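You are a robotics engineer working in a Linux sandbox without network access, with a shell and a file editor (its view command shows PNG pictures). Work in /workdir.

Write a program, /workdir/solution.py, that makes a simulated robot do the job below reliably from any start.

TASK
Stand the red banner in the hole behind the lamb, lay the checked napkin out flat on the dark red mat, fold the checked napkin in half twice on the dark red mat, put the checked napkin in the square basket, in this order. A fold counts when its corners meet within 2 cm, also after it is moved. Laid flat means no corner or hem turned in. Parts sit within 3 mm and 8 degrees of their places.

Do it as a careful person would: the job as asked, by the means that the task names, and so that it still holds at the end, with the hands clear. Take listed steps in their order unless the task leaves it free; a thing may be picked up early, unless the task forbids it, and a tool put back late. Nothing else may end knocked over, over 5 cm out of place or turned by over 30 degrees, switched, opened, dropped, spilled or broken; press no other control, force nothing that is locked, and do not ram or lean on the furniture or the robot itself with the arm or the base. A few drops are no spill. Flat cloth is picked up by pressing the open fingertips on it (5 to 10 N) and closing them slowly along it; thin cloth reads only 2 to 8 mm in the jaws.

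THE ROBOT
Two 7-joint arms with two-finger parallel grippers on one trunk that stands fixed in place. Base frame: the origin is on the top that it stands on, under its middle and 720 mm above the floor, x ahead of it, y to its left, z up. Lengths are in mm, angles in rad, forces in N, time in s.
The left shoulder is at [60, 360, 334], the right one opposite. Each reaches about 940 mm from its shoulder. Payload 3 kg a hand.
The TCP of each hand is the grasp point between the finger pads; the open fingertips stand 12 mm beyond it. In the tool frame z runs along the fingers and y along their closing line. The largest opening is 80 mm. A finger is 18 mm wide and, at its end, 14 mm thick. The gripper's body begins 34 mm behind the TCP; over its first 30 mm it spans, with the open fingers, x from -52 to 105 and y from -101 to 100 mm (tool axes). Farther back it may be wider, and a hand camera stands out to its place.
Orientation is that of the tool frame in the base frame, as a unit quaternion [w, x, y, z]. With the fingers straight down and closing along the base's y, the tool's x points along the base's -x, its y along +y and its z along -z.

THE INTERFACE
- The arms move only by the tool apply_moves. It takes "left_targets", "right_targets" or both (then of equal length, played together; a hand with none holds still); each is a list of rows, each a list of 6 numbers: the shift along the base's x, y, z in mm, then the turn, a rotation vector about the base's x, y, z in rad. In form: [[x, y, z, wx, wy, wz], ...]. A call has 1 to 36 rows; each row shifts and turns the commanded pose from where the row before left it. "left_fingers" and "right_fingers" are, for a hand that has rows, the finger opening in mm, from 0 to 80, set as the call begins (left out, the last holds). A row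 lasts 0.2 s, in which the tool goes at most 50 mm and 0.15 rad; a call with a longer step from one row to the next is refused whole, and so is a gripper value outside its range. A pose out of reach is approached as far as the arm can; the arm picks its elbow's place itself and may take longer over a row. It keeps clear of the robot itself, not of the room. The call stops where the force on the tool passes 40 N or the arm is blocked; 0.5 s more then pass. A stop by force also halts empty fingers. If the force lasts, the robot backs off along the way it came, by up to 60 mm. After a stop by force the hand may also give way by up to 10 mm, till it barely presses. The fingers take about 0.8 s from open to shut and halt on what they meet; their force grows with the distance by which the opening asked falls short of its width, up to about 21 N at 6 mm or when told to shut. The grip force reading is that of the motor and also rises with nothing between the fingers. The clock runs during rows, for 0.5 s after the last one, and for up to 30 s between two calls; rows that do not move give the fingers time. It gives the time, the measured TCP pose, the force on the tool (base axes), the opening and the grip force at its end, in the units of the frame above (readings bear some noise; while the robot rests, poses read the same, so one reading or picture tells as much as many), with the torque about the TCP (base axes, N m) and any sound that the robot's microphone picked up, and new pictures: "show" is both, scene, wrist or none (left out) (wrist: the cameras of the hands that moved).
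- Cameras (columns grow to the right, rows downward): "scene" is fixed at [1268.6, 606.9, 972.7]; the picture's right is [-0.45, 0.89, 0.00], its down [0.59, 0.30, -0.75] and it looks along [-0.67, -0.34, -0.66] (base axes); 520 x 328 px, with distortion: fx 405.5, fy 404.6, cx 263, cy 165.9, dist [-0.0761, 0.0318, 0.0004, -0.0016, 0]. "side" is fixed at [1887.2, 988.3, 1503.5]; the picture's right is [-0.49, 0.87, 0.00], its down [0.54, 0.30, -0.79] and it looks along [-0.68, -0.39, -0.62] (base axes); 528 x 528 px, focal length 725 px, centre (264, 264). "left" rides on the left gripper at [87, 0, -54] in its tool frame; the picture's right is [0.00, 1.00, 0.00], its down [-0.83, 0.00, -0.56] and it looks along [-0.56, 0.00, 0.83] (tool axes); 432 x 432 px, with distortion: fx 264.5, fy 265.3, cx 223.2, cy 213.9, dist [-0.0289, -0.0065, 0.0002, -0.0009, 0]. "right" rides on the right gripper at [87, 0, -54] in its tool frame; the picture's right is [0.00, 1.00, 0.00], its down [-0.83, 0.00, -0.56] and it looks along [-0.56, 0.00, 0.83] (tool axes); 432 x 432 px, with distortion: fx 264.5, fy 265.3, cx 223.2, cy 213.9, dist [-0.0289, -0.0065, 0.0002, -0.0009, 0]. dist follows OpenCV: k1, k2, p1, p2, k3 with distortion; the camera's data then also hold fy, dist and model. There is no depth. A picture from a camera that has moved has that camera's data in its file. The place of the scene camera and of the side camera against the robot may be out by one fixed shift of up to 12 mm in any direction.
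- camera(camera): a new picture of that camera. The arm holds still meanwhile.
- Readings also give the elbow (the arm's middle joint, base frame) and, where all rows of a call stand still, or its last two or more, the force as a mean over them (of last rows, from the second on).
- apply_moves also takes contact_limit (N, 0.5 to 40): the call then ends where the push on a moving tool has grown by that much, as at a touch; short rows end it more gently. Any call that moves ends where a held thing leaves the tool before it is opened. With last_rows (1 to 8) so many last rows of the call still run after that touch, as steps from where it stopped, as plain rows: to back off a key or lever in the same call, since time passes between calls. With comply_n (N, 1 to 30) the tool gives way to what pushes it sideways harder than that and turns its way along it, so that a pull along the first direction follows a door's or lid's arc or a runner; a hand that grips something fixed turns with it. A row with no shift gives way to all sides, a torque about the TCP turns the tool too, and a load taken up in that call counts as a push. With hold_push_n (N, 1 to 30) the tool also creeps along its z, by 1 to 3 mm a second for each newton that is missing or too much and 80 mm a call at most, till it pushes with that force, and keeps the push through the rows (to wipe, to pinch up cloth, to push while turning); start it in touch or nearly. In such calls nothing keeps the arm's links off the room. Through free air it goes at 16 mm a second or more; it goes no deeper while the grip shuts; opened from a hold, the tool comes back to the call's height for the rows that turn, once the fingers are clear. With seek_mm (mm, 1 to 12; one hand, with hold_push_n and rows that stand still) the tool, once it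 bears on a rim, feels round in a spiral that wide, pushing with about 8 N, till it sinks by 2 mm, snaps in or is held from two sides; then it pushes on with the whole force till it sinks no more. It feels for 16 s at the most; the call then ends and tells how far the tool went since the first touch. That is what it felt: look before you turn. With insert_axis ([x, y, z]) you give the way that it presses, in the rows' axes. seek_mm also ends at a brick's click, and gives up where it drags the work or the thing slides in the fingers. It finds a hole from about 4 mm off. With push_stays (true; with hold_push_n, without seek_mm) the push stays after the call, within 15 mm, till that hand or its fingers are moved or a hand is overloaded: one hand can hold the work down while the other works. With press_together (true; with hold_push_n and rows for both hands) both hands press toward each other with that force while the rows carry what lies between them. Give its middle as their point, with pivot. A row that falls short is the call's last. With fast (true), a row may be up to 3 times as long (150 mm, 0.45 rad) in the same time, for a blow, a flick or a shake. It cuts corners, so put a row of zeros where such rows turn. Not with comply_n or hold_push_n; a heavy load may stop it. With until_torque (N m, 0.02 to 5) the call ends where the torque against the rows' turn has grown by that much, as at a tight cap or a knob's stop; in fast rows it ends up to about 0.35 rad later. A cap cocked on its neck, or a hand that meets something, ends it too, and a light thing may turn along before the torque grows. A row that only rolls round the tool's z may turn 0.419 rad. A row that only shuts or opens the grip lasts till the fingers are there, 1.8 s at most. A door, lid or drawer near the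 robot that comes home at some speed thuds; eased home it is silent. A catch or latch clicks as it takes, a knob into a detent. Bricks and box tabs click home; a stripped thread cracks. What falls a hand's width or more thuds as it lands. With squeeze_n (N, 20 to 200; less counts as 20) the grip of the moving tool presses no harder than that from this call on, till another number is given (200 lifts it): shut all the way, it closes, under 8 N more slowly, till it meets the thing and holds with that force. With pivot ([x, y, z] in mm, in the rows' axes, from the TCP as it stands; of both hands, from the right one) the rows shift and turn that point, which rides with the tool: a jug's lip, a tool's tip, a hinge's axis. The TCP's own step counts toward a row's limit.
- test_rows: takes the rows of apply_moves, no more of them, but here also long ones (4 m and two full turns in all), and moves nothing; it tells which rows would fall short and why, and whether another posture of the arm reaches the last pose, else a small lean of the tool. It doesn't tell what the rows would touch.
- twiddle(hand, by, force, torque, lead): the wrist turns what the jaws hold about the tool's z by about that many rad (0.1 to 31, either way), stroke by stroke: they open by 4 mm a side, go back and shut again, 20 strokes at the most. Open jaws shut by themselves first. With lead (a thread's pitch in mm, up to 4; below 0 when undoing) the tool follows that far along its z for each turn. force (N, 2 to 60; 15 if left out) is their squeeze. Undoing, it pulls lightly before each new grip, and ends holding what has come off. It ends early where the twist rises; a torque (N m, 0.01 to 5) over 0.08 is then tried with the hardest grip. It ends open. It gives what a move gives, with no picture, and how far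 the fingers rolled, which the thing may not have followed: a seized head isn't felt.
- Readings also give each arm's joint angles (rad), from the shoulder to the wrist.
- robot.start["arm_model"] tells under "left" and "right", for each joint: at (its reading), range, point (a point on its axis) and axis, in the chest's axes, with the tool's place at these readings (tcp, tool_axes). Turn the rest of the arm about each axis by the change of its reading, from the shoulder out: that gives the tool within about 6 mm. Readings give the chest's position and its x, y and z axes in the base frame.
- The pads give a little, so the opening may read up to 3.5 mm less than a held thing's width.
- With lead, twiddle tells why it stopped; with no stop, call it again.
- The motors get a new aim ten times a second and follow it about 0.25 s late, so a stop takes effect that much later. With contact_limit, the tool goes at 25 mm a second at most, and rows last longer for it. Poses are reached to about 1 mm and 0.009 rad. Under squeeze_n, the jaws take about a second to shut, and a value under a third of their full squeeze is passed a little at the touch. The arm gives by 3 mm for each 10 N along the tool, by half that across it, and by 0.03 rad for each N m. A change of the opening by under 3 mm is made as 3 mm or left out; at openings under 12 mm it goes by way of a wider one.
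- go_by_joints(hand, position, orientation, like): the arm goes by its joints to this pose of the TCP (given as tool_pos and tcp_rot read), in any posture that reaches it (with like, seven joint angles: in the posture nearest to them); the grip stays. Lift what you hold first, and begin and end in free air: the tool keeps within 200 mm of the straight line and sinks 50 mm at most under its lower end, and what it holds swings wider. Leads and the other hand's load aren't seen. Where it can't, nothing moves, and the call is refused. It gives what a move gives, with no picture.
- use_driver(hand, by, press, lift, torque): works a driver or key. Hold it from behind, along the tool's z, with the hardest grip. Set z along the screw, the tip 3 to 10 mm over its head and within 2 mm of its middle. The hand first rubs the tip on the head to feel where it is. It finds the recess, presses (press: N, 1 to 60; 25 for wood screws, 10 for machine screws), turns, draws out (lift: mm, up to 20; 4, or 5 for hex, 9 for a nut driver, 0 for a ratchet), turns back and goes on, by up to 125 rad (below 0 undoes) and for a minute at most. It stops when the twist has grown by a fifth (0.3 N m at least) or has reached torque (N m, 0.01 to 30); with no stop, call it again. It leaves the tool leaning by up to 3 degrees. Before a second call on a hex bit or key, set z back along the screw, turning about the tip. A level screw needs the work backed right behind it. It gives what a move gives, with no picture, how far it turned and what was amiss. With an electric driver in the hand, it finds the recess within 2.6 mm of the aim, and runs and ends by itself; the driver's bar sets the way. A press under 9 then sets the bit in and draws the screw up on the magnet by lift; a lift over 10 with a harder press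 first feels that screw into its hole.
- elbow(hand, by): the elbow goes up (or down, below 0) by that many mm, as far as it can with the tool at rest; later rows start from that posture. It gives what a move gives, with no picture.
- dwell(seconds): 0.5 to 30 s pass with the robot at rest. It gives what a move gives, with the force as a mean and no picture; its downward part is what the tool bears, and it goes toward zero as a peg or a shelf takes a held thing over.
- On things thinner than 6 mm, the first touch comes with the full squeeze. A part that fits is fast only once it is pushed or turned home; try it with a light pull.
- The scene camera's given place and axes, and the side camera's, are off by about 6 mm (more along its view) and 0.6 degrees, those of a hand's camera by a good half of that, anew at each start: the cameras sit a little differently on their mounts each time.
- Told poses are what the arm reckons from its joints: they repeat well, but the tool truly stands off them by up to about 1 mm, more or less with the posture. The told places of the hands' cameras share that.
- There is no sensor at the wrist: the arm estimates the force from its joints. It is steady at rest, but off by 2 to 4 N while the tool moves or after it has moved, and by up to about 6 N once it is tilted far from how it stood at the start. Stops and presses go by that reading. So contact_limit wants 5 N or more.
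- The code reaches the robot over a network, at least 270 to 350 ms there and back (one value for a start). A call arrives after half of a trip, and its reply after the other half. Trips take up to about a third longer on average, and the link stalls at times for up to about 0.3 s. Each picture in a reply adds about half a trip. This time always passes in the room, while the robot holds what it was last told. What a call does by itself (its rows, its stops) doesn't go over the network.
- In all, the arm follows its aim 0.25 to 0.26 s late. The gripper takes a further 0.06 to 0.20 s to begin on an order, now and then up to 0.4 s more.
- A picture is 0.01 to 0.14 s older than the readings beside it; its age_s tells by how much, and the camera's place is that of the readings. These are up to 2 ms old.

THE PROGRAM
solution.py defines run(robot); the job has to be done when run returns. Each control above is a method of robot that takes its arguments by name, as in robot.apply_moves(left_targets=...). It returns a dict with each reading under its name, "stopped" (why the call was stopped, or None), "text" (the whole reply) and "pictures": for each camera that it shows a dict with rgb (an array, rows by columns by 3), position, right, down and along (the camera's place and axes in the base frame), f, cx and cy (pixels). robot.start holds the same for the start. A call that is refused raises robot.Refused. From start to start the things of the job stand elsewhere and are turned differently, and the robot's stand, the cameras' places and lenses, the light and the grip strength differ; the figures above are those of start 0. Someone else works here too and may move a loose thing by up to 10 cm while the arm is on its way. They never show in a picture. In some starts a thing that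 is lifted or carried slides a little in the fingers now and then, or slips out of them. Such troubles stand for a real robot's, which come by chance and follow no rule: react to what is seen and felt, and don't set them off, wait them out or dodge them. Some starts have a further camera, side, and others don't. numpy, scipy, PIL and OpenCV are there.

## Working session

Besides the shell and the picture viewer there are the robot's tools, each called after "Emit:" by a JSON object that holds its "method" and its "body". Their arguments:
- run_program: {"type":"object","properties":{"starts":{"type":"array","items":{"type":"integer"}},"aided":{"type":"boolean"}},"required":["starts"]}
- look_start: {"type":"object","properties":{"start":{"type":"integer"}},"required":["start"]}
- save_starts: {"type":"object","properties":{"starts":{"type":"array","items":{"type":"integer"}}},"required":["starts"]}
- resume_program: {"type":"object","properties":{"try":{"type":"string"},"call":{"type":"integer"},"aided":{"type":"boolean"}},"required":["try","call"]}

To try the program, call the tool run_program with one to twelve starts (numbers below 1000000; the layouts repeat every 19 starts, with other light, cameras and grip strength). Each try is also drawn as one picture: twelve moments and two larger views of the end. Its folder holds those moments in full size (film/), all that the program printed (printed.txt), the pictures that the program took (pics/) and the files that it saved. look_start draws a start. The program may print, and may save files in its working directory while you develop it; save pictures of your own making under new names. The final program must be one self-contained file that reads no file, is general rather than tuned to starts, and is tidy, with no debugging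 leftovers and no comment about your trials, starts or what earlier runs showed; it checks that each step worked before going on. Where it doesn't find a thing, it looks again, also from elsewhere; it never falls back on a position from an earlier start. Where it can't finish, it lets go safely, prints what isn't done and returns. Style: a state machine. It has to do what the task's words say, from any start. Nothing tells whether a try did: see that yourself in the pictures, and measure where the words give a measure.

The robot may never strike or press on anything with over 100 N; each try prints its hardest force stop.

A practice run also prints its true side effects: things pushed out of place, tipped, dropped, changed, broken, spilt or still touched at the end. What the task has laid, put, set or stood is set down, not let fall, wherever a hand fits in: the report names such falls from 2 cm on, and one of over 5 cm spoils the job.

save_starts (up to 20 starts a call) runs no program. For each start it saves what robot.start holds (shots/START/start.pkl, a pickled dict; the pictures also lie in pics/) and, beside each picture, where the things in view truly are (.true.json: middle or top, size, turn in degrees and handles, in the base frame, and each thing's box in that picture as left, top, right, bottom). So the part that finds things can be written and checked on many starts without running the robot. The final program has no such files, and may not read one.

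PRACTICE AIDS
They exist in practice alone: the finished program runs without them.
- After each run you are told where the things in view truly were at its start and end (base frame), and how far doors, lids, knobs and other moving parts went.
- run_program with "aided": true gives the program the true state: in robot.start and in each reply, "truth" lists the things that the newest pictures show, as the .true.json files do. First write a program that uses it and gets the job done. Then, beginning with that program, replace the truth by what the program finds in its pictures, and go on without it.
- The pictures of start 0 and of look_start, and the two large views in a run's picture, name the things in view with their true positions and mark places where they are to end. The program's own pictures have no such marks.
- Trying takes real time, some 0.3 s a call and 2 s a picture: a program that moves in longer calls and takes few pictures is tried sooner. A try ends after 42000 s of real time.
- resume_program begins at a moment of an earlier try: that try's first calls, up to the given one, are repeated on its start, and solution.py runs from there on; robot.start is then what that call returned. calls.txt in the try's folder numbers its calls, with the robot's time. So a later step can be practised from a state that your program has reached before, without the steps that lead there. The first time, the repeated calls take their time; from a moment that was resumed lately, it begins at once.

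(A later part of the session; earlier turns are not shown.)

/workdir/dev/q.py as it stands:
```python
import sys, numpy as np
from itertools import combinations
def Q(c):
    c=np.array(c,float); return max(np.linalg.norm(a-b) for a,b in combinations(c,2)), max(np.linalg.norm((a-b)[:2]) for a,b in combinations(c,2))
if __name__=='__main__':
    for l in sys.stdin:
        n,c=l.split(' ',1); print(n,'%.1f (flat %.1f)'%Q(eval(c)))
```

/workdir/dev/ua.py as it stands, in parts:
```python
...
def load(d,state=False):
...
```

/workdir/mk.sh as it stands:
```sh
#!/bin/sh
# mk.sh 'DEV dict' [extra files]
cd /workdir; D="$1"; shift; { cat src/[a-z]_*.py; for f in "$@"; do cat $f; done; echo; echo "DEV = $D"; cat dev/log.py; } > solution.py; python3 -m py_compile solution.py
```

View /workdir/tmp/m.png

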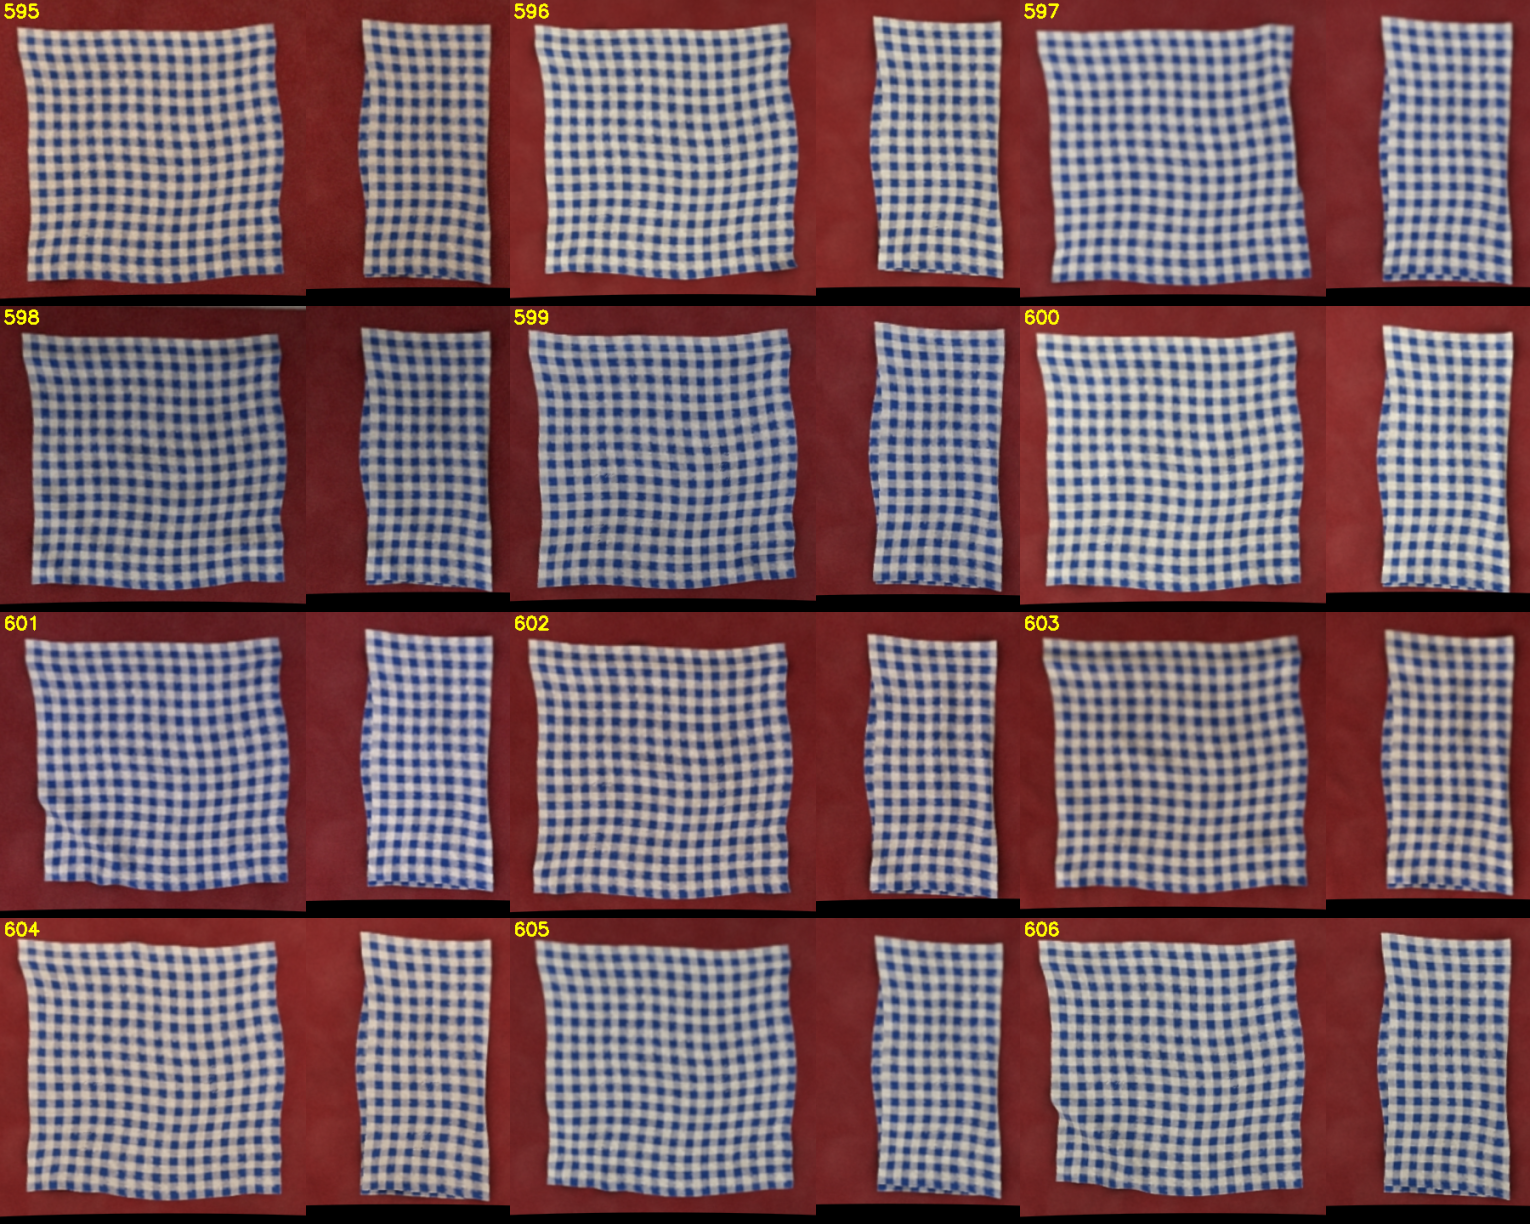

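Emit:
{"method": "run_program", "body": {"starts": [607,608,609,610,611,612,613,614,615,616,617,618]}}

```text
start 607: the program ran to its end; ended at 485 s after 152 calls; force stops 0; side effects: none; picture: runs/294_start607/film.png
truly, at the start (base frame, mm): plaster lamb middle [271.0, 226.0, 40.0], turned 153.0 degrees; easter banner middle [408.0, 218.0, 73.0], turned -81.0 degrees; checked napkin middle [599.0, 322.0, 11.0], its own corners [[504.0, 440.0, 1.0], [507.0, 224.0, 1.0], [690.0, 192.0, 1.0], [683.0, 427.0, 1.0]], 48% lying open; dark red mat top [406.0, -148.0, 4.0], turned -91.0 degrees; square basket top [361.0, 413.0, 5.0], turned -90.0 degrees; square basket middle [361.0, 413.0, 15.0], turned -90.0 degrees; dark red mat middle [406.0, -148.0, 2.0], turned -91.0 degrees; banner block middle [404.0, 245.0, 12.0], turned -81.0 degrees; dye bowl middle [290.0, 750.0, 80.0], turned 0.0 degrees; white egg middle [546.0, 742.0, 71.0], turned 0.0 degrees
truly, at the end (base frame, mm): plaster lamb middle [270.0, 226.0, 40.0], turned 153.0 degrees; easter banner middle [334.0, 193.0, 71.0], turned -28.0 degrees; checked napkin middle [352.0, 402.0, 15.0], its own corners [[280.0, 349.0, 16.0], [291.0, 341.0, 9.0], [289.0, 341.0, 8.0], [288.0, 342.0, 7.0]], 23% lying open; dark red mat top [406.0, -148.0, 4.0], turned -91.0 degrees; square basket top [361.0, 414.0, 5.0], turned -90.0 degrees; small t-shirt middle [369.0, -584.0, 52.0], its own corners (two of the hem, then the upper outer ends) [[479.0, -559.0, 55.0], [476.0, -634.0, 49.0], [397.0, -651.0, 51.0], [400.0, -521.0, 52.0]], the middle of its top edge [480.0, -582.0, 51.0], 29% lying open; folded t-shirt middle [376.0, -582.0, 31.0], turned -89.0 degrees; banner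 block middle [406.0, 245.0, 12.0], turned -82.0 degrees; folded t-shirt middle [387.0, -589.0, 10.0], turned -91.0 degrees; square basket middle [361.0, 414.0, 15.0], turned -90.0 degrees
The job is done.

start 608: the program ran to its end; ended at 489 s after 153 calls; force stops 0; side effects: none; picture: runs/294_start608/film.png
truly, at the start (base frame, mm): plaster lamb middle [226.0, 230.0, 40.0], turned 152.0 degrees; easter banner middle [435.0, 214.0, 73.0], turned -84.0 degrees; checked napkin middle [599.0, 322.0, 11.0], its own corners [[504.0, 440.0, 1.0], [507.0, 224.0, 1.0], [690.0, 192.0, 1.0], [683.0, 427.0, 1.0]], 48% lying open; dark red mat top [447.0, -151.0, 4.0], turned -90.0 degrees; square basket top [361.0, 413.0, 5.0], turned -90.0 degrees; dark red mat middle [447.0, -151.0, 2.0], turned -90.0 degrees; white egg middle [546.0, 742.0, 71.0], turned 0.0 degrees; square basket middle [361.0, 413.0, 15.0], turned -90.0 degrees; white egg middle [494.0, 794.0, 71.0], turned 0.0 degrees; banner block middle [432.0, 241.0, 12.0], turned -84.0 degrees; dye bowl middle [290.0, 750.0, 80.0], turned 0.0 degrees; boiled egg tray middle [520.0, 820.0, 50.0], turned 90.0 degrees; white egg middle [546.0, 846.0, 71.0], turned 0.0 degrees
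truly, at the end (base frame, mm): plaster lamb middle [226.0, 231.0, 40.0], turned 152.0 degrees; easter banner middle [287.0, 193.0, 71.0], turned -37.0 degrees; checked napkin middle [358.0, 407.0, 14.0], its own corners [[286.0, 347.0, 19.0], [297.0, 336.0, 7.0], [296.0, 340.0, 9.0], [295.0, 341.0, 8.0]], 23% lying open; dark red mat top [447.0, -151.0, 4.0], turned -90.0 degrees; square basket top [361.0, 412.0, 5.0], turned -90.0 degrees; small t-shirt middle [369.0, -584.0, 52.0], its own corners (two of the hem, then the upper outer ends) [[479.0, -559.0, 55.0], [476.0, -634.0, 49.0], [397.0, -651.0, 51.0], [400.0, -521.0, 52.0]], the middle of its top edge [480.0, -582.0, 51.0], 29% lying open; folded t-shirt middle [376.0, -582.0, 31.0], turned -89.0 degrees; banner block middle [431.0, 241.0, 12.0], turned -83.0 degrees; folded t-shirt middle [387.0, -589.0, 10.0], turned -91.0 degrees; square basket middle [361.0, 412.0, 15.0], turned -90.0 degrees
The job is done.

start 609: the program ran to its end; ended at 488 s after 152 calls; force stops 0; side effects: none; picture: runs/294_start609/film.png
truly, at the start (base frame, mm): plaster lamb middle [292.0, 217.0, 40.0], turned 162.0 degrees; easter banner middle [437.0, 200.0, 73.0], turned -83.0 degrees; checked napkin middle [599.0, 322.0, 11.0], its own corners [[504.0, 440.0, 1.0], [507.0, 224.0, 1.0], [690.0, 192.0, 1.0], [683.0, 427.0, 1.0]], 48% lying open; dark red mat top [414.0, -150.0, 4.0], turned -90.0 degrees; square basket top [361.0, 413.0, 5.0], turned -90.0 degrees; square basket middle [361.0, 413.0, 15.0], turned -90.0 degrees; dark red mat middle [414.0, -150.0, 2.0], turned -90.0 degrees; white egg middle [546.0, 742.0, 71.0], turned 0.0 degrees; banner block middle [433.0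, 227.0, 12.0], turned -83.0 degrees; white egg middle [494.0, 794.0, 71.0], turned 0.0 degrees; dye bowl middle [290.0, 750.0, 80.0], turned 0.0 degrees; boiled egg tray middle [520.0, 820.0, 50.0], turned 90.0 degrees; white egg middle [546.0, 846.0, 71.0], turned 0.0 degrees
truly, at the end (base frame, mm): plaster lamb middle [291.0, 217.0, 40.0], turned 163.0 degrees; easter banner middle [358.0, 192.0, 71.0], turned -27.0 degrees; checked napkin middle [352.0, 411.0, 13.0], its own corners [[286.0, 350.0, 10.0], [291.0, 342.0, 6.0], [291.0, 347.0, 9.0], [287.0, 349.0, 8.0]], 25% lying open; dark red mat top [414.0, -150.0, 4.0], turned -90.0 degrees; square basket top [362.0, 412.0, 5.0], turned -90.0 degrees; small t-shirt middle [369.0, -584.0, 52.0], its own corners (two of the hem, then the upper outer ends) [[479.0, -559.0, 55.0], [476.0, -634.0, 49.0], [397.0, -651.0, 51.0], [400.0, -521.0, 52.0]], the middle of its top edge [480.0, -582.0, 51.0], 29% lying open; folded t-shirt middle [376.0, -582.0, 31.0], turned -89.0 degrees; banner block middle [433.0, 227.0, 12.0], turned -83.0 degrees; folded t-shirt middle [387.0, -589.0, 10.0], turned -91.0 degrees; square basket middle [362.0, 412.0, 15.0], turned -90.0 degrees
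The job is done.

start 610: the program ran to its end; ended at 507 s after 161 calls; force stops 0; side effects: none; picture: runs/294_start610/film.png
truly, at the start (base frame, mm): plaster lamb middle [277.0, 204.0, 40.0], turned -178.0 degrees; easter banner middle [411.0, 214.0, 73.0], turned -78.0 degrees; checked napkin middle [599.0, 322.0, 11.0], its own corners [[504.0, 440.0, 1.0], [507.0, 224.0, 1.0], [690.0, 192.0, 1.0], [683.0, 427.0, 1.0]], 48% lying open; dark red mat top [414.0, -145.0, 4.0], turned -89.0 degrees; square basket top [361.0, 413.0, 5.0], turned -90.0 degrees; square basket middle [361.0, 413.0, 15.0], turned -90.0 degrees; dark red mat middle [414.0, -145.0, 2.0], turned -89.0 degrees; banner block middle [406.0, 241.0, 12.0], turned -78.0 degrees; white egg middle [546.0, 742.0, 71.0], turned 0.0 degrees; white egg middle [494.0, 794.0, 71.0], turned 0.0 degrees
truly, at the end (base frame, mm): plaster lamb middle [277.0, 205.0, 40.0], turned -177.0 degrees; easter banner middle [346.0, 194.0, 71.0], turned -27.0 degrees; checked napkin middle [342.0, 418.0, 12.0], its own corners [[279.0, 347.0, 10.0], [281.0, 344.0, 10.0], [282.0, 346.0, 9.0], [280.0, 345.0, 9.0]], 25% lying open; dark red mat top [414.0, -145.0, 4.0], turned -89.0 degrees; square basket top [362.0, 410.0, 5.0], turned -90.0 degrees; small t-shirt middle [369.0, -584.0, 52.0], its own corners (two of the hem, then the upper outer ends) [[479.0, -559.0, 55.0], [476.0, -634.0, 49.0], [397.0, -651.0, 51.0], [400.0, -521.0, 52.0]], the middle of its top edge [480.0, -582.0, 51.0], 29% lying open; folded t-shirt middle [376.0, -582.0, 31.0], turned -89.0 degrees; banner block middle [407.0, 240.0, 12.0], turned -79.0 degrees; folded t-shirt middle [387.0, -589.0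, 10.0], turned -91.0 degrees; square basket middle [362.0, 410.0, 15.0], turned -90.0 degrees
return_basket: stopped in row 36 (left hand): the held thing left the tool
The job is done.

start 611: the program ran to its end; ended at 512 s after 161 calls; force stops 0; side effects: none; picture: runs/294_start611/film.png
truly, at the start (base frame, mm): plaster lamb middle [225.0, 224.0, 40.0], turned 161.0 degrees; easter banner middle [430.0, 217.0, 73.0], turned -98.0 degrees; checked napkin middle [599.0, 322.0, 11.0], its own corners [[504.0, 440.0, 1.0], [507.0, 224.0, 1.0], [690.0, 192.0, 1.0], [683.0, 427.0, 1.0]], 48% lying open; dark red mat top [419.0, -157.0, 4.0], turned -89.0 degrees; square basket top [361.0, 413.0, 5.0], turned -90.0 degrees; square basket middle [361.0, 413.0, 15.0], turned -90.0 degrees; white egg middle [546.0, 742.0, 71.0], turned 0.0 degrees; banner block middle [433.0, 244.0, 12.0], turned -98.0 degrees; dark red mat middle [419.0, -157.0, 2.0], turned -89.0 degrees; white egg middle [494.0, 794.0, 71.0], turned 0.0 degrees; dye bowl middle [290.0, 750.0, 80.0], turned 0.0 degrees; boiled egg tray middle [520.0, 820.0, 50.0], turned 90.0 degrees
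truly, at the end (base frame, mm): plaster lamb middle [225.0, 224.0, 40.0], turned 161.0 degrees; easter banner middle [291.0, 195.0, 71.0], turned -34.0 degrees; checked napkin middle [338.0, 419.0, 13.0], its own corners [[297.0, 346.0, 12.0], [270.0, 339.0, 7.0], [277.0, 334.0, 11.0], [290.0, 346.0, 11.0]], 25% lying open; dark red mat top [419.0, -157.0, 4.0], turned -89.0 degrees; square basket top [360.0, 412.0, 5.0], turned -90.0 degrees; small t-shirt middle [369.0, -584.0, 52.0], its own corners (two of the hem, then the upper outer ends) [[479.0, -559.0, 55.0], [476.0, -634.0, 49.0], [397.0, -651.0, 51.0], [400.0, -521.0, 52.0]], the middle of its top edge [480.0, -582.0, 51.0], 29% lying open; folded t-shirt middle [376.0, -582.0, 31.0], turned -89.0 degrees; banner block middle [433.0, 244.0, 12.0], turned -98.0 degrees; folded t-shirt middle [387.0, -589.0, 10.0], turned -91.0 degrees; square basket middle [360.0, 412.0, 15.0], turned -90.0 degrees
return_basket: stopped in row 36 (left hand): the held thing left the tool
The job is done.

start 612: the program ran to its end; ended at 496 s after 154 calls; force stops 0; side effects: none; picture: runs/294_start612/film.png
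truly, at the start (base frame, mm): plaster lamb middle [275.0, 246.0, 40.0], turned 169.0 degrees; easter banner middle [432.0, 209.0, 73.0], turned -103.0 degrees; checked napkin middle [599.0, 322.0, 11.0], its own corners [[504.0, 440.0, 1.0], [507.0, 224.0, 1.0], [690.0, 192.0, 1.0], [683.0, 427.0, 1.0]], 48% lying open; dark red mat top [438.0, -153.0, 4.0], turned -91.0 degrees; square basket top [361.0, 413.0, 5.0], turned -90.0 degrees; square basket middle [361.0, 413.0, 15.0], turned -90.0 degrees; dark red mat middle [438.0, -153.0, 2.0], turned -91.0 degrees; banner block middle [438.0, 236.0, 12.0], turned -103.0 degrees
truly, at the end (base frame, mm): plaster lamb middle [275.0, 246.0, 40.0], turned 169.0 degrees; easter banner middle [344.0, 226.0, 71.0], turned -26.0 degrees; checked napkin middle [360.0, 413.0, 13.0], its own corners [[292.0, 347.0, 12.0], [293.0, 344.0, 20.0], [302.0, 345.0, 8.0], [296.0, 346.0, 11.0]], 25% lying open; dark red mat top [438.0, -153.0, 4.0], turned -91.0 degrees; square basket top [363.0, 410.0, 5.0], turned -90.0 degrees; small t-shirt middle [369.0, -584.0, 52.0], its own corners (two of the hem, then the upper outer ends) [[479.0, -559.0, 55.0], [476.0, -634.0, 49.0], [397.0, -651.0, 51.0], [400.0, -521.0, 52.0]], the middle of its top edge [480.0, -582.0, 51.0], 29% lying open; folded t-shirt middle [376.0, -582.0, 31.0], turned -89.0 degrees; banner block middle [438.0, 235.0, 12.0], turned -102.0 degrees; folded t-shirt middle [387.0, -589.0, 10.0], turned -91.0 degrees; square basket middle [363.0, 410.0, 15.0], turned -90.0 degrees
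The job is done.

start 613: the program ran to its end; ended at 475 s after 154 calls; force stops 0; side effects: none; picture: runs/294_start613/film.png
truly, at the start (base frame, mm): plaster lamb middle [269.0, 225.0, 40.0], turned 163.0 degrees; easter banner middle [439.0, 226.0, 73.0], turned -88.0 degrees; checked napkin middle [599.0, 322.0, 11.0], its own corners [[504.0, 440.0, 1.0], [507.0, 224.0, 1.0], [690.0, 192.0, 1.0], [683.0, 427.0, 1.0]], 48% lying open; dark red mat top [398.0, -149.0, 4.0], turned -90.0 degrees; square basket top [361.0, 413.0, 5.0], turned -90.0 degrees; square basket middle [361.0, 413.0, 15.0], turned -90.0 degrees; banner block middle [438.0, 254.0, 12.0], turned -88.0 degrees; dark red mat middle [398.0, -149.0, 2.0], turned -90.0 degrees; dye bowl middle [290.0, 750.0, 80.0], turned 0.0 degrees; white egg middle [546.0, 742.0, 71.0], turned 0.0 degrees; white egg middle [494.0, 794.0, 71.0], turned 0.0 degrees
truly, at the end (base frame, mm): plaster lamb middle [269.0, 225.0, 40.0], turned 163.0 degrees; easter banner middle [333.0, 195.0, 71.0], turned -39.0 degrees; checked napkin middle [349.0, 408.0, 11.0], its own corners [[283.0, 345.0, 8.0], [285.0, 333.0, 15.0], [290.0, 337.0, 11.0], [284.0, 343.0, 6.0]], 25% lying open; dark red mat top [398.0, -149.0, 4.0], turned -90.0 degrees; square basket top [363.0, 410.0, 5.0], turned -90.0 degrees; small t-shirt middle [369.0, -584.0, 52.0], its own corners (two of the hem, then the upper outer ends) [[479.0, -559.0, 55.0], [476.0, -634.0, 49.0], [397.0, -651.0, 51.0], [400.0, -521.0, 52.0]], the middle of its top edge [480.0, -582.0, 51.0], 29% lying open; folded t-shirt middle [376.0, -582.0, 31.0], turned -89.0 degrees; banner block middle [436.0, 253.0, 12.0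], turned -87.0 degrees; folded t-shirt middle [387.0, -589.0, 10.0], turned -91.0 degrees; square basket middle [363.0, 410.0, 15.0], turned -90.0 degrees
The job is done.

start 614: the program ran to its end; ended at 504 s after 159 calls; force stops 0; side effects: none; picture: runs/294_start614/film.png
truly, at the start (base frame, mm): plaster lamb middle [268.0, 437.0, 40.0], turned 177.0 degrees; easter banner middle [476.0, 413.0, 73.0], turned -57.0 degrees; checked napkin middle [599.0, 522.0, 11.0], its own corners [[504.0, 640.0, 1.0], [507.0, 424.0, 1.0], [690.0, 392.0, 1.0], [683.0, 627.0, 1.0]], 48% lying open; dark red mat top [394.0, 46.0, 4.0], turned -91.0 degrees; square basket top [361.0, 613.0, 5.0], turned -90.0 degrees; dark red mat middle [394.0, 46.0, 2.0], turned -91.0 degrees; dye bowl middle [290.0, 950.0, 80.0], turned 0.0 degrees
truly, at the end (base frame, mm): plaster lamb middle [268.0, 437.0, 40.0], turned 177.0 degrees; easter banner middle [339.0, 442.0, 71.0], turned 16.0 degrees; checked napkin middle [347.0, 610.0, 18.0], its own corners [[279.0, 551.0, 17.0], [288.0, 547.0, 11.0], [286.0, 547.0, 10.0], [286.0, 549.0, 7.0]], 22% lying open; dark red mat top [394.0, 46.0, 4.0], turned -91.0 degrees; square basket top [362.0, 612.0, 5.0], turned -90.0 degrees; small t-shirt middle [369.0, -384.0, 52.0], its own corners (two of the hem, then the upper outer ends) [[479.0, -362.0, 55.0], [476.0, -435.0, 49.0], [397.0, -451.0, 51.0], [400.0, -322.0, 52.0]], the middle of its top edge [480.0, -383.0, 48.0], 28% lying open; folded t-shirt middle [376.0, -382.0, 31.0], turned -89.0 degrees; folded t-shirt middle [387.0, -389.0, 10.0], turned -91.0 degrees; banner block middle [462.0, 436.0, 12.0], turned -57.0 degrees; dark red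 mat middle [394.0, 46.0, 2.0], turned -91.0 degrees
The job is done.

start 615: the program ran to its end; ended at 548 s after 176 calls; force stops 0; side effects: none; picture: runs/294_start615/film.png
truly, at the start (base frame, mm): plaster lamb middle [273.0, 198.0, 40.0], turned 173.0 degrees; easter banner middle [403.0, 216.0, 73.0], turned -95.0 degrees; checked napkin middle [599.0, 322.0, 11.0], its own corners [[504.0, 440.0, 1.0], [507.0, 224.0, 1.0], [690.0, 192.0, 1.0], [683.0, 427.0, 1.0]], 48% lying open; dark red mat top [402.0, -154.0, 4.0], turned -90.0 degrees; square basket top [361.0, 413.0, 5.0], turned -90.0 degrees; square basket middle [361.0, 413.0, 15.0], turned -90.0 degrees; dark red mat middle [402.0, -154.0, 2.0], turned -90.0 degrees; banner block middle [405.0, 243.0, 12.0], turned -95.0 degrees; white egg middle [546.0, 742.0, 71.0], turned 0.0 degrees; dye bowl middle [290.0, 750.0, 80.0], turned 0.0 degrees
truly, at the end (base frame, mm): plaster lamb middle [273.0, 198.0, 40.0], turned 173.0 degrees; easter banner middle [340.0, 176.0, 71.0], turned -36.0 degrees; checked napkin middle [354.0, 404.0, 13.0], its own corners [[278.0, 354.0, 13.0], [288.0, 337.0, 8.0], [289.0, 341.0, 9.0], [287.0, 342.0, 8.0]], 25% lying open; dark red mat top [402.0, -154.0, 4.0], turned -90.0 degrees; square basket top [361.0, 412.0, 5.0], turned -90.0 degrees; small t-shirt middle [369.0, -584.0, 52.0], its own corners (two of the hem, then the upper outer ends) [[479.0, -559.0, 55.0], [476.0, -634.0, 49.0], [397.0, -651.0, 51.0], [400.0, -521.0, 52.0]], the middle of its top edge [480.0, -582.0, 51.0], 29% lying open; folded t-shirt middle [376.0, -582.0, 31.0], turned -89.0 degrees; banner block middle [404.0, 243.0, 12.0], turned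 -95.0 degrees; folded t-shirt middle [387.0, -589.0, 10.0], turned -91.0 degrees; square basket middle [361.0, 412.0, 15.0], turned -90.0 degrees
The job is done.

start 616: the program ran to its end; ended at 486 s after 153 calls; force stops 0; side effects: none; picture: runs/294_start616/film.png
truly, at the start (base frame, mm): plaster lamb middle [288.0, 199.0, 40.0], turned 172.0 degrees; easter banner middle [464.0, 207.0, 73.0], turned -57.0 degrees; checked napkin middle [599.0, 322.0, 11.0], its own corners [[504.0, 440.0, 1.0], [507.0, 224.0, 1.0], [690.0, 192.0, 1.0], [683.0, 427.0, 1.0]], 48% lying open; dark red mat top [413.0, -155.0, 4.0], turned -89.0 degrees; square basket top [361.0, 413.0, 5.0], turned -90.0 degrees; dark red mat middle [413.0, -155.0, 2.0], turned -89.0 degrees; square basket middle [361.0, 413.0, 15.0], turned -90.0 degrees; banner block middle [449.0, 230.0, 12.0], turned -57.0 degrees; white egg middle [546.0, 742.0, 71.0], turned 0.0 degrees; white egg middle [494.0, 794.0, 71.0], turned 0.0 degrees
truly, at the end (base frame, mm): plaster lamb middle [288.0, 199.0, 40.0], turned 173.0 degrees; easter banner middle [356.0, 181.0, 71.0], turned -29.0 degrees; checked napkin middle [353.0, 416.0, 14.0], its own corners [[292.0, 348.0, 6.0], [296.0, 345.0, 10.0], [289.0, 345.0, 15.0], [293.0, 347.0, 9.0]], 24% lying open; dark red mat top [413.0, -155.0, 4.0], turned -89.0 degrees; square basket top [362.0, 411.0, 5.0], turned -90.0 degrees; small t-shirt middle [369.0, -584.0, 52.0], its own corners (two of the hem, then the upper outer ends) [[479.0, -559.0, 55.0], [476.0, -634.0, 49.0], [397.0, -651.0, 51.0], [400.0, -521.0, 52.0]], the middle of its top edge [480.0, -582.0, 51.0], 29% lying open; folded t-shirt middle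 [376.0, -582.0, 31.0], turned -89.0 degrees; banner block middle [450.0, 229.0, 12.0], turned -57.0 degrees; folded t-shirt middle [387.0, -589.0, 10.0], turned -91.0 degrees; square basket middle [362.0, 411.0, 15.0], turned -90.0 degrees
The job is done.

start 617: the program ran to its end; ended at 494 s after 155 calls; force stops 0; side effects: none; picture: runs/294_start617/film.png
truly, at the start (base frame, mm): plaster lamb middle [278.0, 445.0, 40.0], turned 171.0 degrees; easter banner middle [438.0, 410.0, 73.0], turned -93.0 degrees; checked napkin middle [599.0, 522.0, 11.0], its own corners [[504.0, 640.0, 1.0], [507.0, 424.0, 1.0], [690.0, 392.0, 1.0], [683.0, 627.0, 1.0]], 48% lying open; dark red mat top [394.0, 48.0, 4.0], turned -92.0 degrees; square basket top [361.0, 613.0, 5.0], turned -90.0 degrees; banner block middle [439.0, 437.0, 12.0], turned -93.0 degrees; dark red mat middle [394.0, 48.0, 2.0], turned -92.0 degrees; square basket middle [361.0, 613.0, 15.0], turned -90.0 degrees
truly, at the end (base frame, mm): plaster lamb middle [278.0, 444.0, 40.0], turned 171.0 degrees; easter banner middle [348.0, 446.0, 71.0], turned 17.0 degrees; checked napkin middle [349.0, 613.0, 12.0], its own corners [[284.0, 545.0, 16.0], [284.0, 540.0, 18.0], [292.0, 543.0, 12.0], [290.0, 544.0, 12.0]], 24% lying open; dark red mat top [394.0, 48.0, 4.0], turned -92.0 degrees; square basket top [361.0, 613.0, 5.0], turned -90.0 degrees; small t-shirt middle [369.0, -384.0, 52.0], its own corners (two of the hem, then the upper outer ends) [[479.0, -361.0, 55.0], [476.0, -435.0, 49.0], [397.0, -451.0, 51.0], [400.0, -322.0, 52.0]], the middle of its top edge [481.0, -383.0, 49.0], 29% lying open; folded t-shirt middle [376.0, -382.0, 31.0], turned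 -89.0 degrees; folded t-shirt middle [387.0, -389.0, 10.0], turned -91.0 degrees; banner block middle [440.0, 437.0, 12.0], turned -93.0 degrees; dark red mat middle [394.0, 48.0, 2.0], turned -92.0 degrees
The job is done.

start 618: the program ran to its end; ended at 490 s after 152 calls; force stops 0; side effects: none; picture: runs/294_start618/film.png
truly, at the start (base frame, mm): plaster lamb middle [241.0, 214.0, 40.0], turned 162.0 degrees; easter banner middle [447.0, 212.0, 73.0], turned -98.0 degrees; checked napkin middle [599.0, 322.0, 11.0], its own corners [[504.0, 440.0, 1.0], [507.0, 224.0, 1.0], [690.0, 192.0, 1.0], [683.0, 427.0, 1.0]], 48% lying open; dark red mat top [405.0, -152.0, 4.0], turned -91.0 degrees; square basket top [361.0, 413.0, 5.0], turned -90.0 degrees; square basket middle [361.0, 413.0, 15.0], turned -90.0 degrees; white egg middle [546.0, 742.0, 71.0], turned 0.0 degrees; dye bowl middle [290.0, 750.0, 80.0], turned 0.0 degrees; dark red mat middle [405.0, -152.0, 2.0], turned -91.0 degrees; white egg middle [494.0, 794.0, 71.0], turned 0.0 degrees; banner block middle [451.0, 239.0, 12.0], turned -98.0 degrees; boiled egg tray middle [520.0, 820.0, 50.0], turned 90.0 degrees; white egg middle [546.0, 846.0, 71.0], turned 0.0 degrees; white egg middle [494.0, 898.0, 71.0], turned 0.0 degrees
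truly, at the end (base frame, mm): plaster lamb middle [241.0, 215.0, 40.0], turned 162.0 degrees; easter banner middle [307.0, 187.0, 71.0], turned -33.0 degrees; checked napkin middle [351.0, 414.0, 14.0], its own corners [[291.0, 348.0, 18.0], [291.0, 342.0, 16.0], [298.0, 344.0, 10.0], [291.0, 343.0, 13.0]], 24% lying open; dark red mat top [405.0, -152.0, 4.0], turned -91.0 degrees; square basket top [365.0, 412.0, 5.0], turned -90.0 degrees; small t-shirt middle [369.0, -584.0, 52.0], its own corners (two of the hem, then the upper outer ends) [[479.0, -559.0, 55.0], [476.0, -634.0, 49.0], [397.0, -651.0, 51.0], [400.0, -521.0, 52.0]], the middle of its top edge [480.0, -582.0, 51.0], 29% lying open; folded t-shirt middle [376.0, -582.0, 31.0], turned -89.0 degrees; banner block middle [451.0, 239.0, 12.0], turned -98.0 degrees; folded t-shirt middle [387.0, -589.0, 10.0], turned -91.0 degrees; square basket middle [365.0, 412.0, 15.0], turned -90.0 degrees
The job is done.
```

```bash
cd /workdir; python3 dev/q.py <<'EOF'
607 [[280.0, 349.0, 16.0], [291.0, 341.0, 9.0], [289.0, 341.0, 8.0], [288.0, 342.0, 7.0]]
608 [[286.0, 347.0, 19.0], [297.0, 336.0, 7.0], [296.0, 340.0, 9.0], [295.0, 341.0, 8.0]]
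609 [[286.0, 350.0, 10.0], [291.0, 342.0, 6.0], [291.0, 347.0, 9.0], [287.0, 349.0, 8.0]]
610 [[279.0, 347.0, 10.0], [281.0, 344.0, 10.0], [282.0, 346.0, 9.0], [280.0, 345.0, 9.0]]
611 [[297.0, 346.0, 12.0], [270.0, 339.0, 7.0], [277.0, 334.0, 11.0], [290.0, 346.0, 11.0]]
612 [[292.0, 347.0, 12.0], [293.0, 344.0, 20.0], [302.0, 345.0, 8.0], [296.0, 346.0, 11.0]]
613 [[283.0, 345.0, 8.0], [285.0, 333.0, 15.0], [290.0, 337.0, 11.0], [284.0, 343.0, 6.0]]
614 [[279.0, 551.0, 17.0], [288.0, 547.0, 11.0], [286.0, 547.0, 10.0], [286.0, 549.0, 7.0]]
615 [[278.0, 354.0, 13.0], [288.0, 337.0, 8.0], [289.0, 341.0, 9.0], [287.0, 342.0, 8.0]]
616 [[292.0, 348.0, 6.0], [296.0, 345.0, 10.0], [289.0, 345.0, 15.0], [293.0, 347.0, 9.0]]
617 [[284.0, 545.0, 16.0], [284.0, 540.0, 18.0], [292.0, 543.0, 12.0], [290.0, 544.0, 12.0]]
618 [[291.0, 348.0, 18.0], [291.0, 342.0, 16.0], [298.0, 344.0, 10.0], [291.0, 343.0, 13.0]]
EOF
cat > dev/cl.py <<'EOF'
import sys,glob,json,cv2,numpy as np
rows=[]
for a in sys.argv[1:]:
    d='/workdir/runs/'+a; ims=[]
    for f in sorted(glob.glob(d+'/pics/*left.png')):
        j=json.load(open(f[:-4]+'.json')); o=np.array(j['position']); A=np.array([j['right'],j['down'],j['along']])
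        if not 145<o[2]<155: continue
        im=cv2.imread(f); t=np.arange(-45,45,0.35); y,x=np.meshgrid(-t+o[1],-t+o[0]+15); P=(np.dstack([x,y,np.full_like(x,8)])-o)@A.T
        K=np.array([[j['f'],0,j['cx']],[0,j.get('fy',j['f']),j['cy']],[0,0,1]])
        uv=cv2.projectPoints(P.reshape(-1,1,3),np.zeros(3),np.zeros(3),K,np.array(j.get('dist',[0.]*5),float))[0].reshape(len(t),len(t),2).astype(np.float32)
        p=cv2.remap(im,uv[...,0],uv[...,1],cv2.INTER_CUBIC); cv2.putText(p,a[-3:]+' '+f.split('/')[-1][:3],(4,16),0,.5,(0,255,255),1); ims.append(p)
    while len(ims)<6: ims.append(ims[0]*0)
    rows.append(np.hstack(ims[:2]+ims[2:][-4:] if len(ims)>6 else ims)); print(a,len(ims))
cv2.imwrite('/workdir/tmp/m.png',np.vstack(rows))
EOF
python3 dev/cl.py 294_start611 294_start615 294_start608 293_start600
```

```text
607 15.3 (flat 13.6)
608 19.6 (flat 15.6)
609 10.2 (flat 9.4)
610 3.6 (flat 3.6)
611 28.3 (flat 27.9)
612 15.0 (flat 10.2)
613 14.0 (flat 12.2)
614 12.4 (flat 9.8)
615 20.3 (flat 19.7)
616 9.9 (flat 7.0)
617 10.4 (flat 8.5)
618 11.4 (flat 8.1)
294_start611 6
294_start615 8
294_start608 6
293_start600 6
```

View /workdir/tmp/m.png

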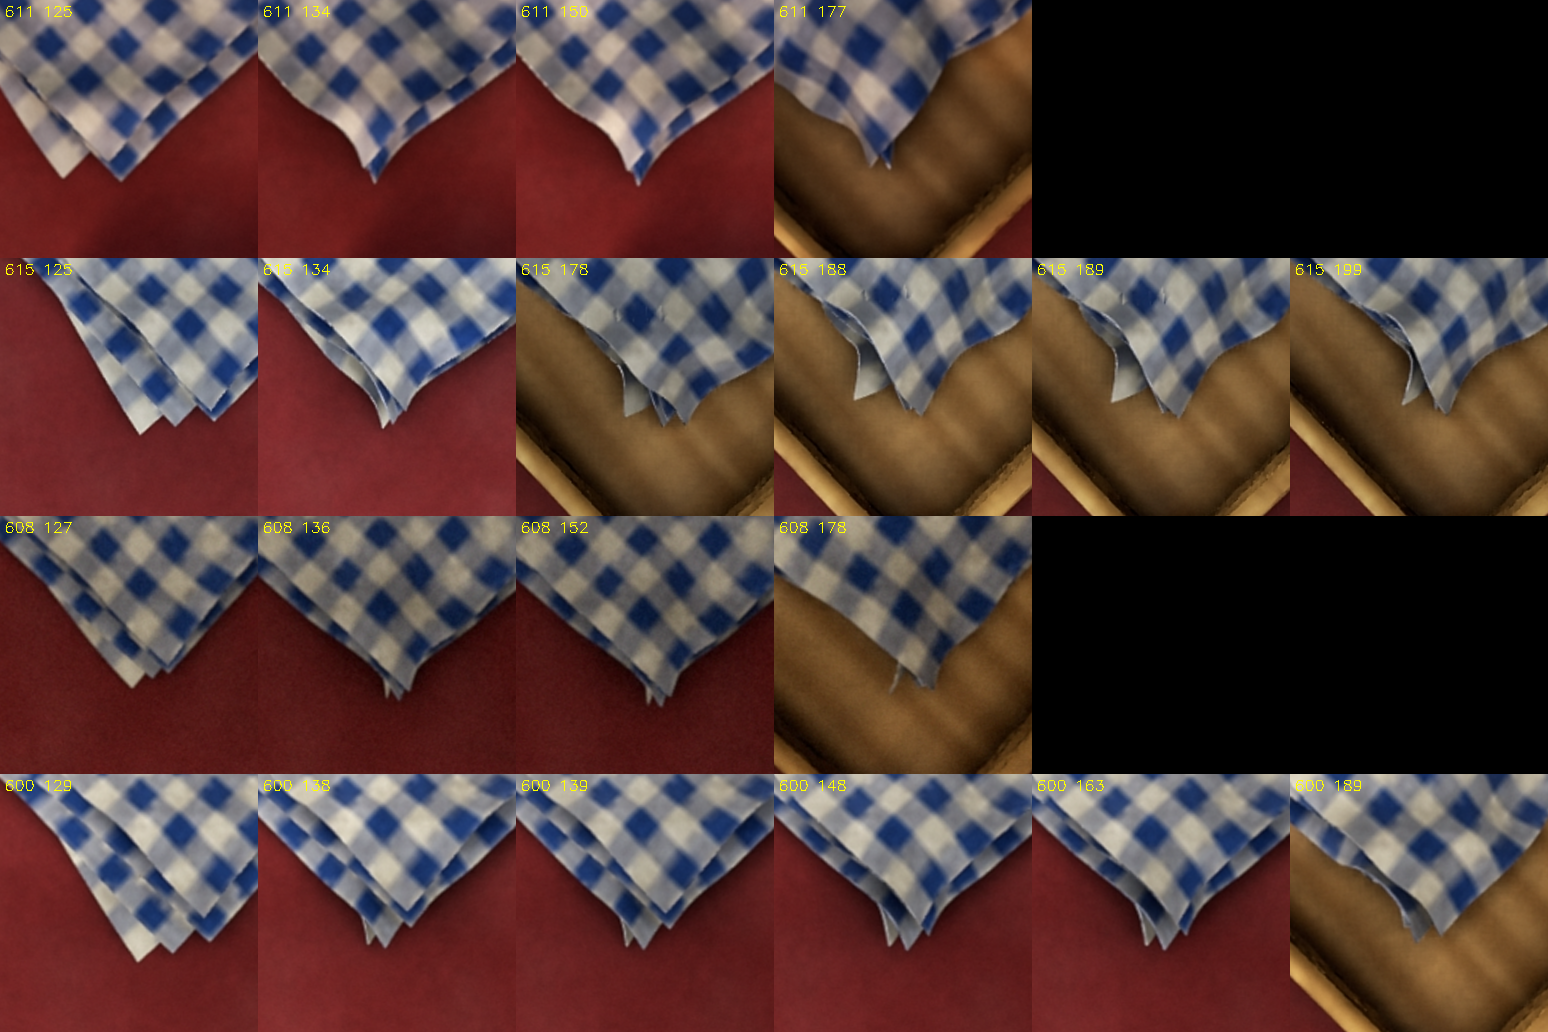

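```bash
cd /workdir; for f in runs/292_*/printed.txt; do cut -c1-330 $f; done; cat > dev/cl2.py <<'EOF'
import sys,glob,json,cv2,numpy as np
ims=[]
for d in sorted(sum([glob.glob('/workdir/runs/%s_start*'%r) for r in sys.argv[1:]],[])):
    L=[]
    for f in sorted(glob.glob(d+'/pics/*left.png')):
        j=json.load(open(f[:-4]+'.json')); o=np.array(j['position']); A=np.array([j['right'],j['down'],j['along']])
        if not 145<o[2]<155: continue
        im=cv2.imread(f); t=np.arange(-32,32,0.34); y,x=np.meshgrid(-t+o[1],-t+o[0]+15); P=(np.dstack([x,y,np.full_like(x,8)])-o)@A.T
        K=np.array([[j['f'],0,j['cx']],[0,j.get('fy',j['f']),j['cy']],[0,0,1]])
        uv=cv2.projectPoints(P.reshape(-1,1,3),np.zeros(3),np.zeros(3),K,np.array(j.get('dist',[0.]*5),float))[0].reshape(len(t),len(t),2).astype(np.float32)
        p=cv2.remap(im,uv[...,0],uv[...,1],cv2.INTER_CUBIC); L.append(p)
    p=np.hstack([L[0],L[-1]]); cv2.putText(p,d[-3:]+' n%d'%len(L),(4,180),0,.5,(0,255,255),1); ims.append(p)
while len(ims)%4: ims.append(ims[0]*0)
cv2.imwrite('/workdir/tmp/m.png',np.vstack([np.hstack(ims[i:i+4]) for i in range(0,len(ims),4)]))
EOF
python3 dev/cl2.py 293 294
```

```text
H25 (16,16,5)(16,11,2)(-4,-1,8) P25 (17,16,5)(18,10,1)(-2,-1,9) F29 (18,23,0)(8,11,0)(5,-4,3) N20 (9,16,6)(4,10,1)(2,-2,1) N19 (10,16,7)(1,6,2)(1,0,1) L13 (7,11,0)(2,5,4)(0,0,2) {pause:5} [0.25/13 g8] t=452 real 747
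H32 (27,17,5)(26,13,1)(4,0,9) F25 (17,18,-2)(6,3,-2)(6,-4,1) N12 (6,6,-3)(1,1,-2)(1,-5,0) L13 (10,6,-5)(4,-1,-4)(-1,-2,-1) {on:5,skew:-4} [0.23/14 g11] t=438 real 714
H23 (13,13,6)(13,4,2)(-7,1,9) F21 (19,8,-1)(4,-7,-1)(6,-4,1) N9 (6,-3,-2)(3,-7,-3)(6,1,1) L16 (6,-1,-10)(2,-6,-14)(11,-1,-12) {side:25} [0.25/16 g12] t=453 real 755
H24 (15,19,6)(15,18,4)(0,0,10) F28 (16,24,-2)(6,14,-2)(7,-1,1) N18 (5,11,5)(-1,9,2)(0,-7,4) L7 (3,4,2)(1,4,1)(0,-3,0) {side:-25} [0.25/8 g5] t=432 real 693
H29 (18,13,3)(18,13,1)(-3,-7,4) F18 (5,13,0)(2,2,0)(0,-4,4) N8 (1,5,1)(1,1,-1)(1,-3,4) L13 (7,6,8)(4,-1,-3)(0,-3,3) {on:-3,skew:9} [0.23/13 g14] t=431 real 755
H32 (16,23,5)(17,17,2)(-9,4,9) F36 (23,28,-5)(10,14,-5)(5,2,-1) N9 (2,8,4)(-2,6,2)(-2,2,1) L9 (-1,8,3)(-1,6,3)(-2,4,1) {taut:-8} [0.25/9 g3] t=427 real 680
H24 (15,15,6)(13,17,3)(-4,-1,9) P22 (14,14,5)(13,16,3)(-2,-1,9) F22 (13,18,0)(5,11,0)(6,-1,3) N9 (5,6,-1)(1,6,3)(1,-2,2) L8 (4,3,-5)(1,2,1)(-1,0,0) {pause:5} [0.25/8 g13] t=474 real 749
H28 (24,14,3)(24,10,2)(5,6,14) F24 (13,21,-1)(6,7,-1)(14,6,3) N11 (5,6,-8)(4,4,-7)(7,3,3) L16 (4,4,-1)(1,1,-4)(6,8,10) {on:5,skew:-4} [0.24/16 g18] t=458 real 731
H27 (24,11,1)(23,13,1)(-1,2,7) F18 (14,11,-3)(4,-2,-3)(5,-1,3) N18 (6,-1,-8)(4,-7,-17)(6,1,-7) L17 (8,-1,-5)(7,-10,-12)(14,-1,-6) {side:25} [0.23/17 g19] t=420 real 715
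H23 (18,15,5)(18,13,2)(0,0,7) F29 (18,21,-1)(10,11,-1)(4,-5,2) N12 (4,6,4)(-1,3,-1)(-3,-4,1) L11 (4,6,2)(1,3,-3)(-3,-3,0) {side:-25} [0.23/11 g8] t=440 real 730
H21 (7,18,3)(7,17,3)(-4,1,7) F19 (8,16,-1)(5,5,0)(4,-3,2) N9 (3,6,4)(-1,1,-2)(0,-3,0) bring_basket: stopped in row 23 (left hand): the held thing left the tool
N9 (3,6,4)(-1,1,-2)(0,-3,0) L9 (4,6,3)(4,-1,-2)(1,-3,1) {on:-3,skew:9} [0.25/10 g12] t=458 real 715
H26 (16,16,6)(16,12,2)(1,-5,8) F27 (16,19,-1)(8,11,-1)(4,-5,2) N10 (5,5,2)(1,3,-5)(2,-5,1) L7 (4,1,3)(3,-3,-3)(-2,-4,3) {taut:-8} [0.24/8 g9] t=433 real 703
```

View /workdir/tmp/m.png

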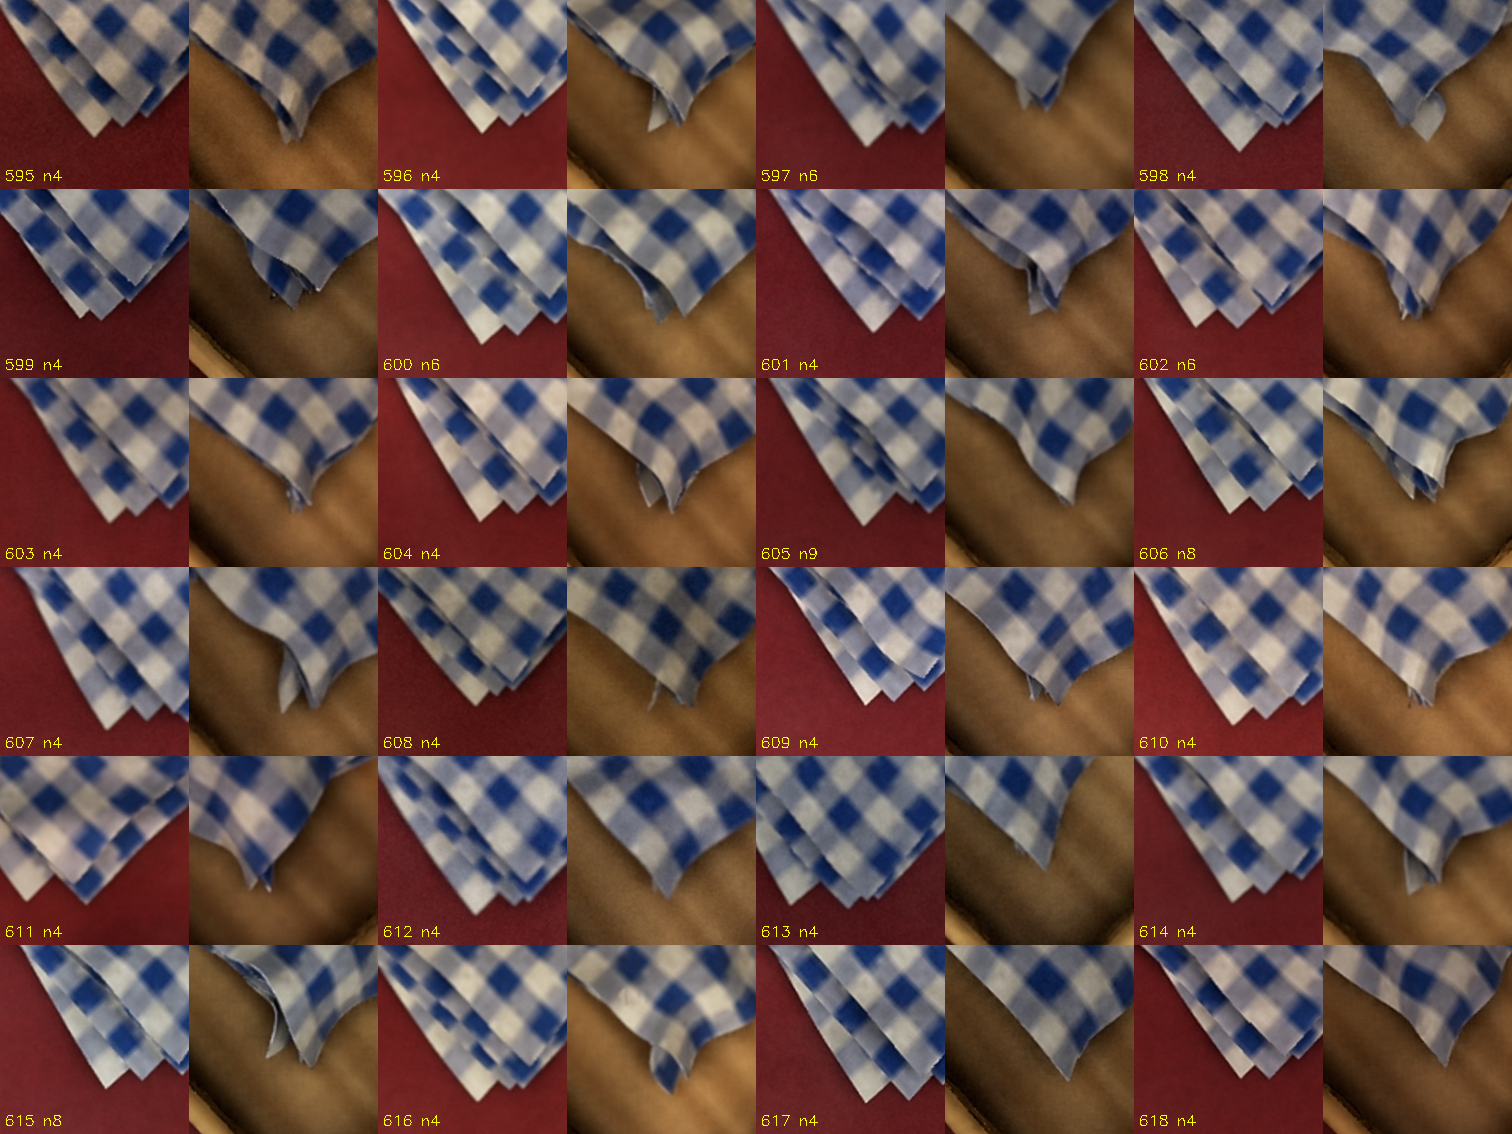

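```bash
cd /workdir; ./mk.sh "{'first':607%19,'R':[{'on':-5,'skew':9,'side':22},{'on':-3,'skew':9,'side':22},{'on':-5,'skew':9,'side':30},{'on':-8,'skew':11,'side':22}]}" dev/x112.py && echo ok
```

```text
ok
```

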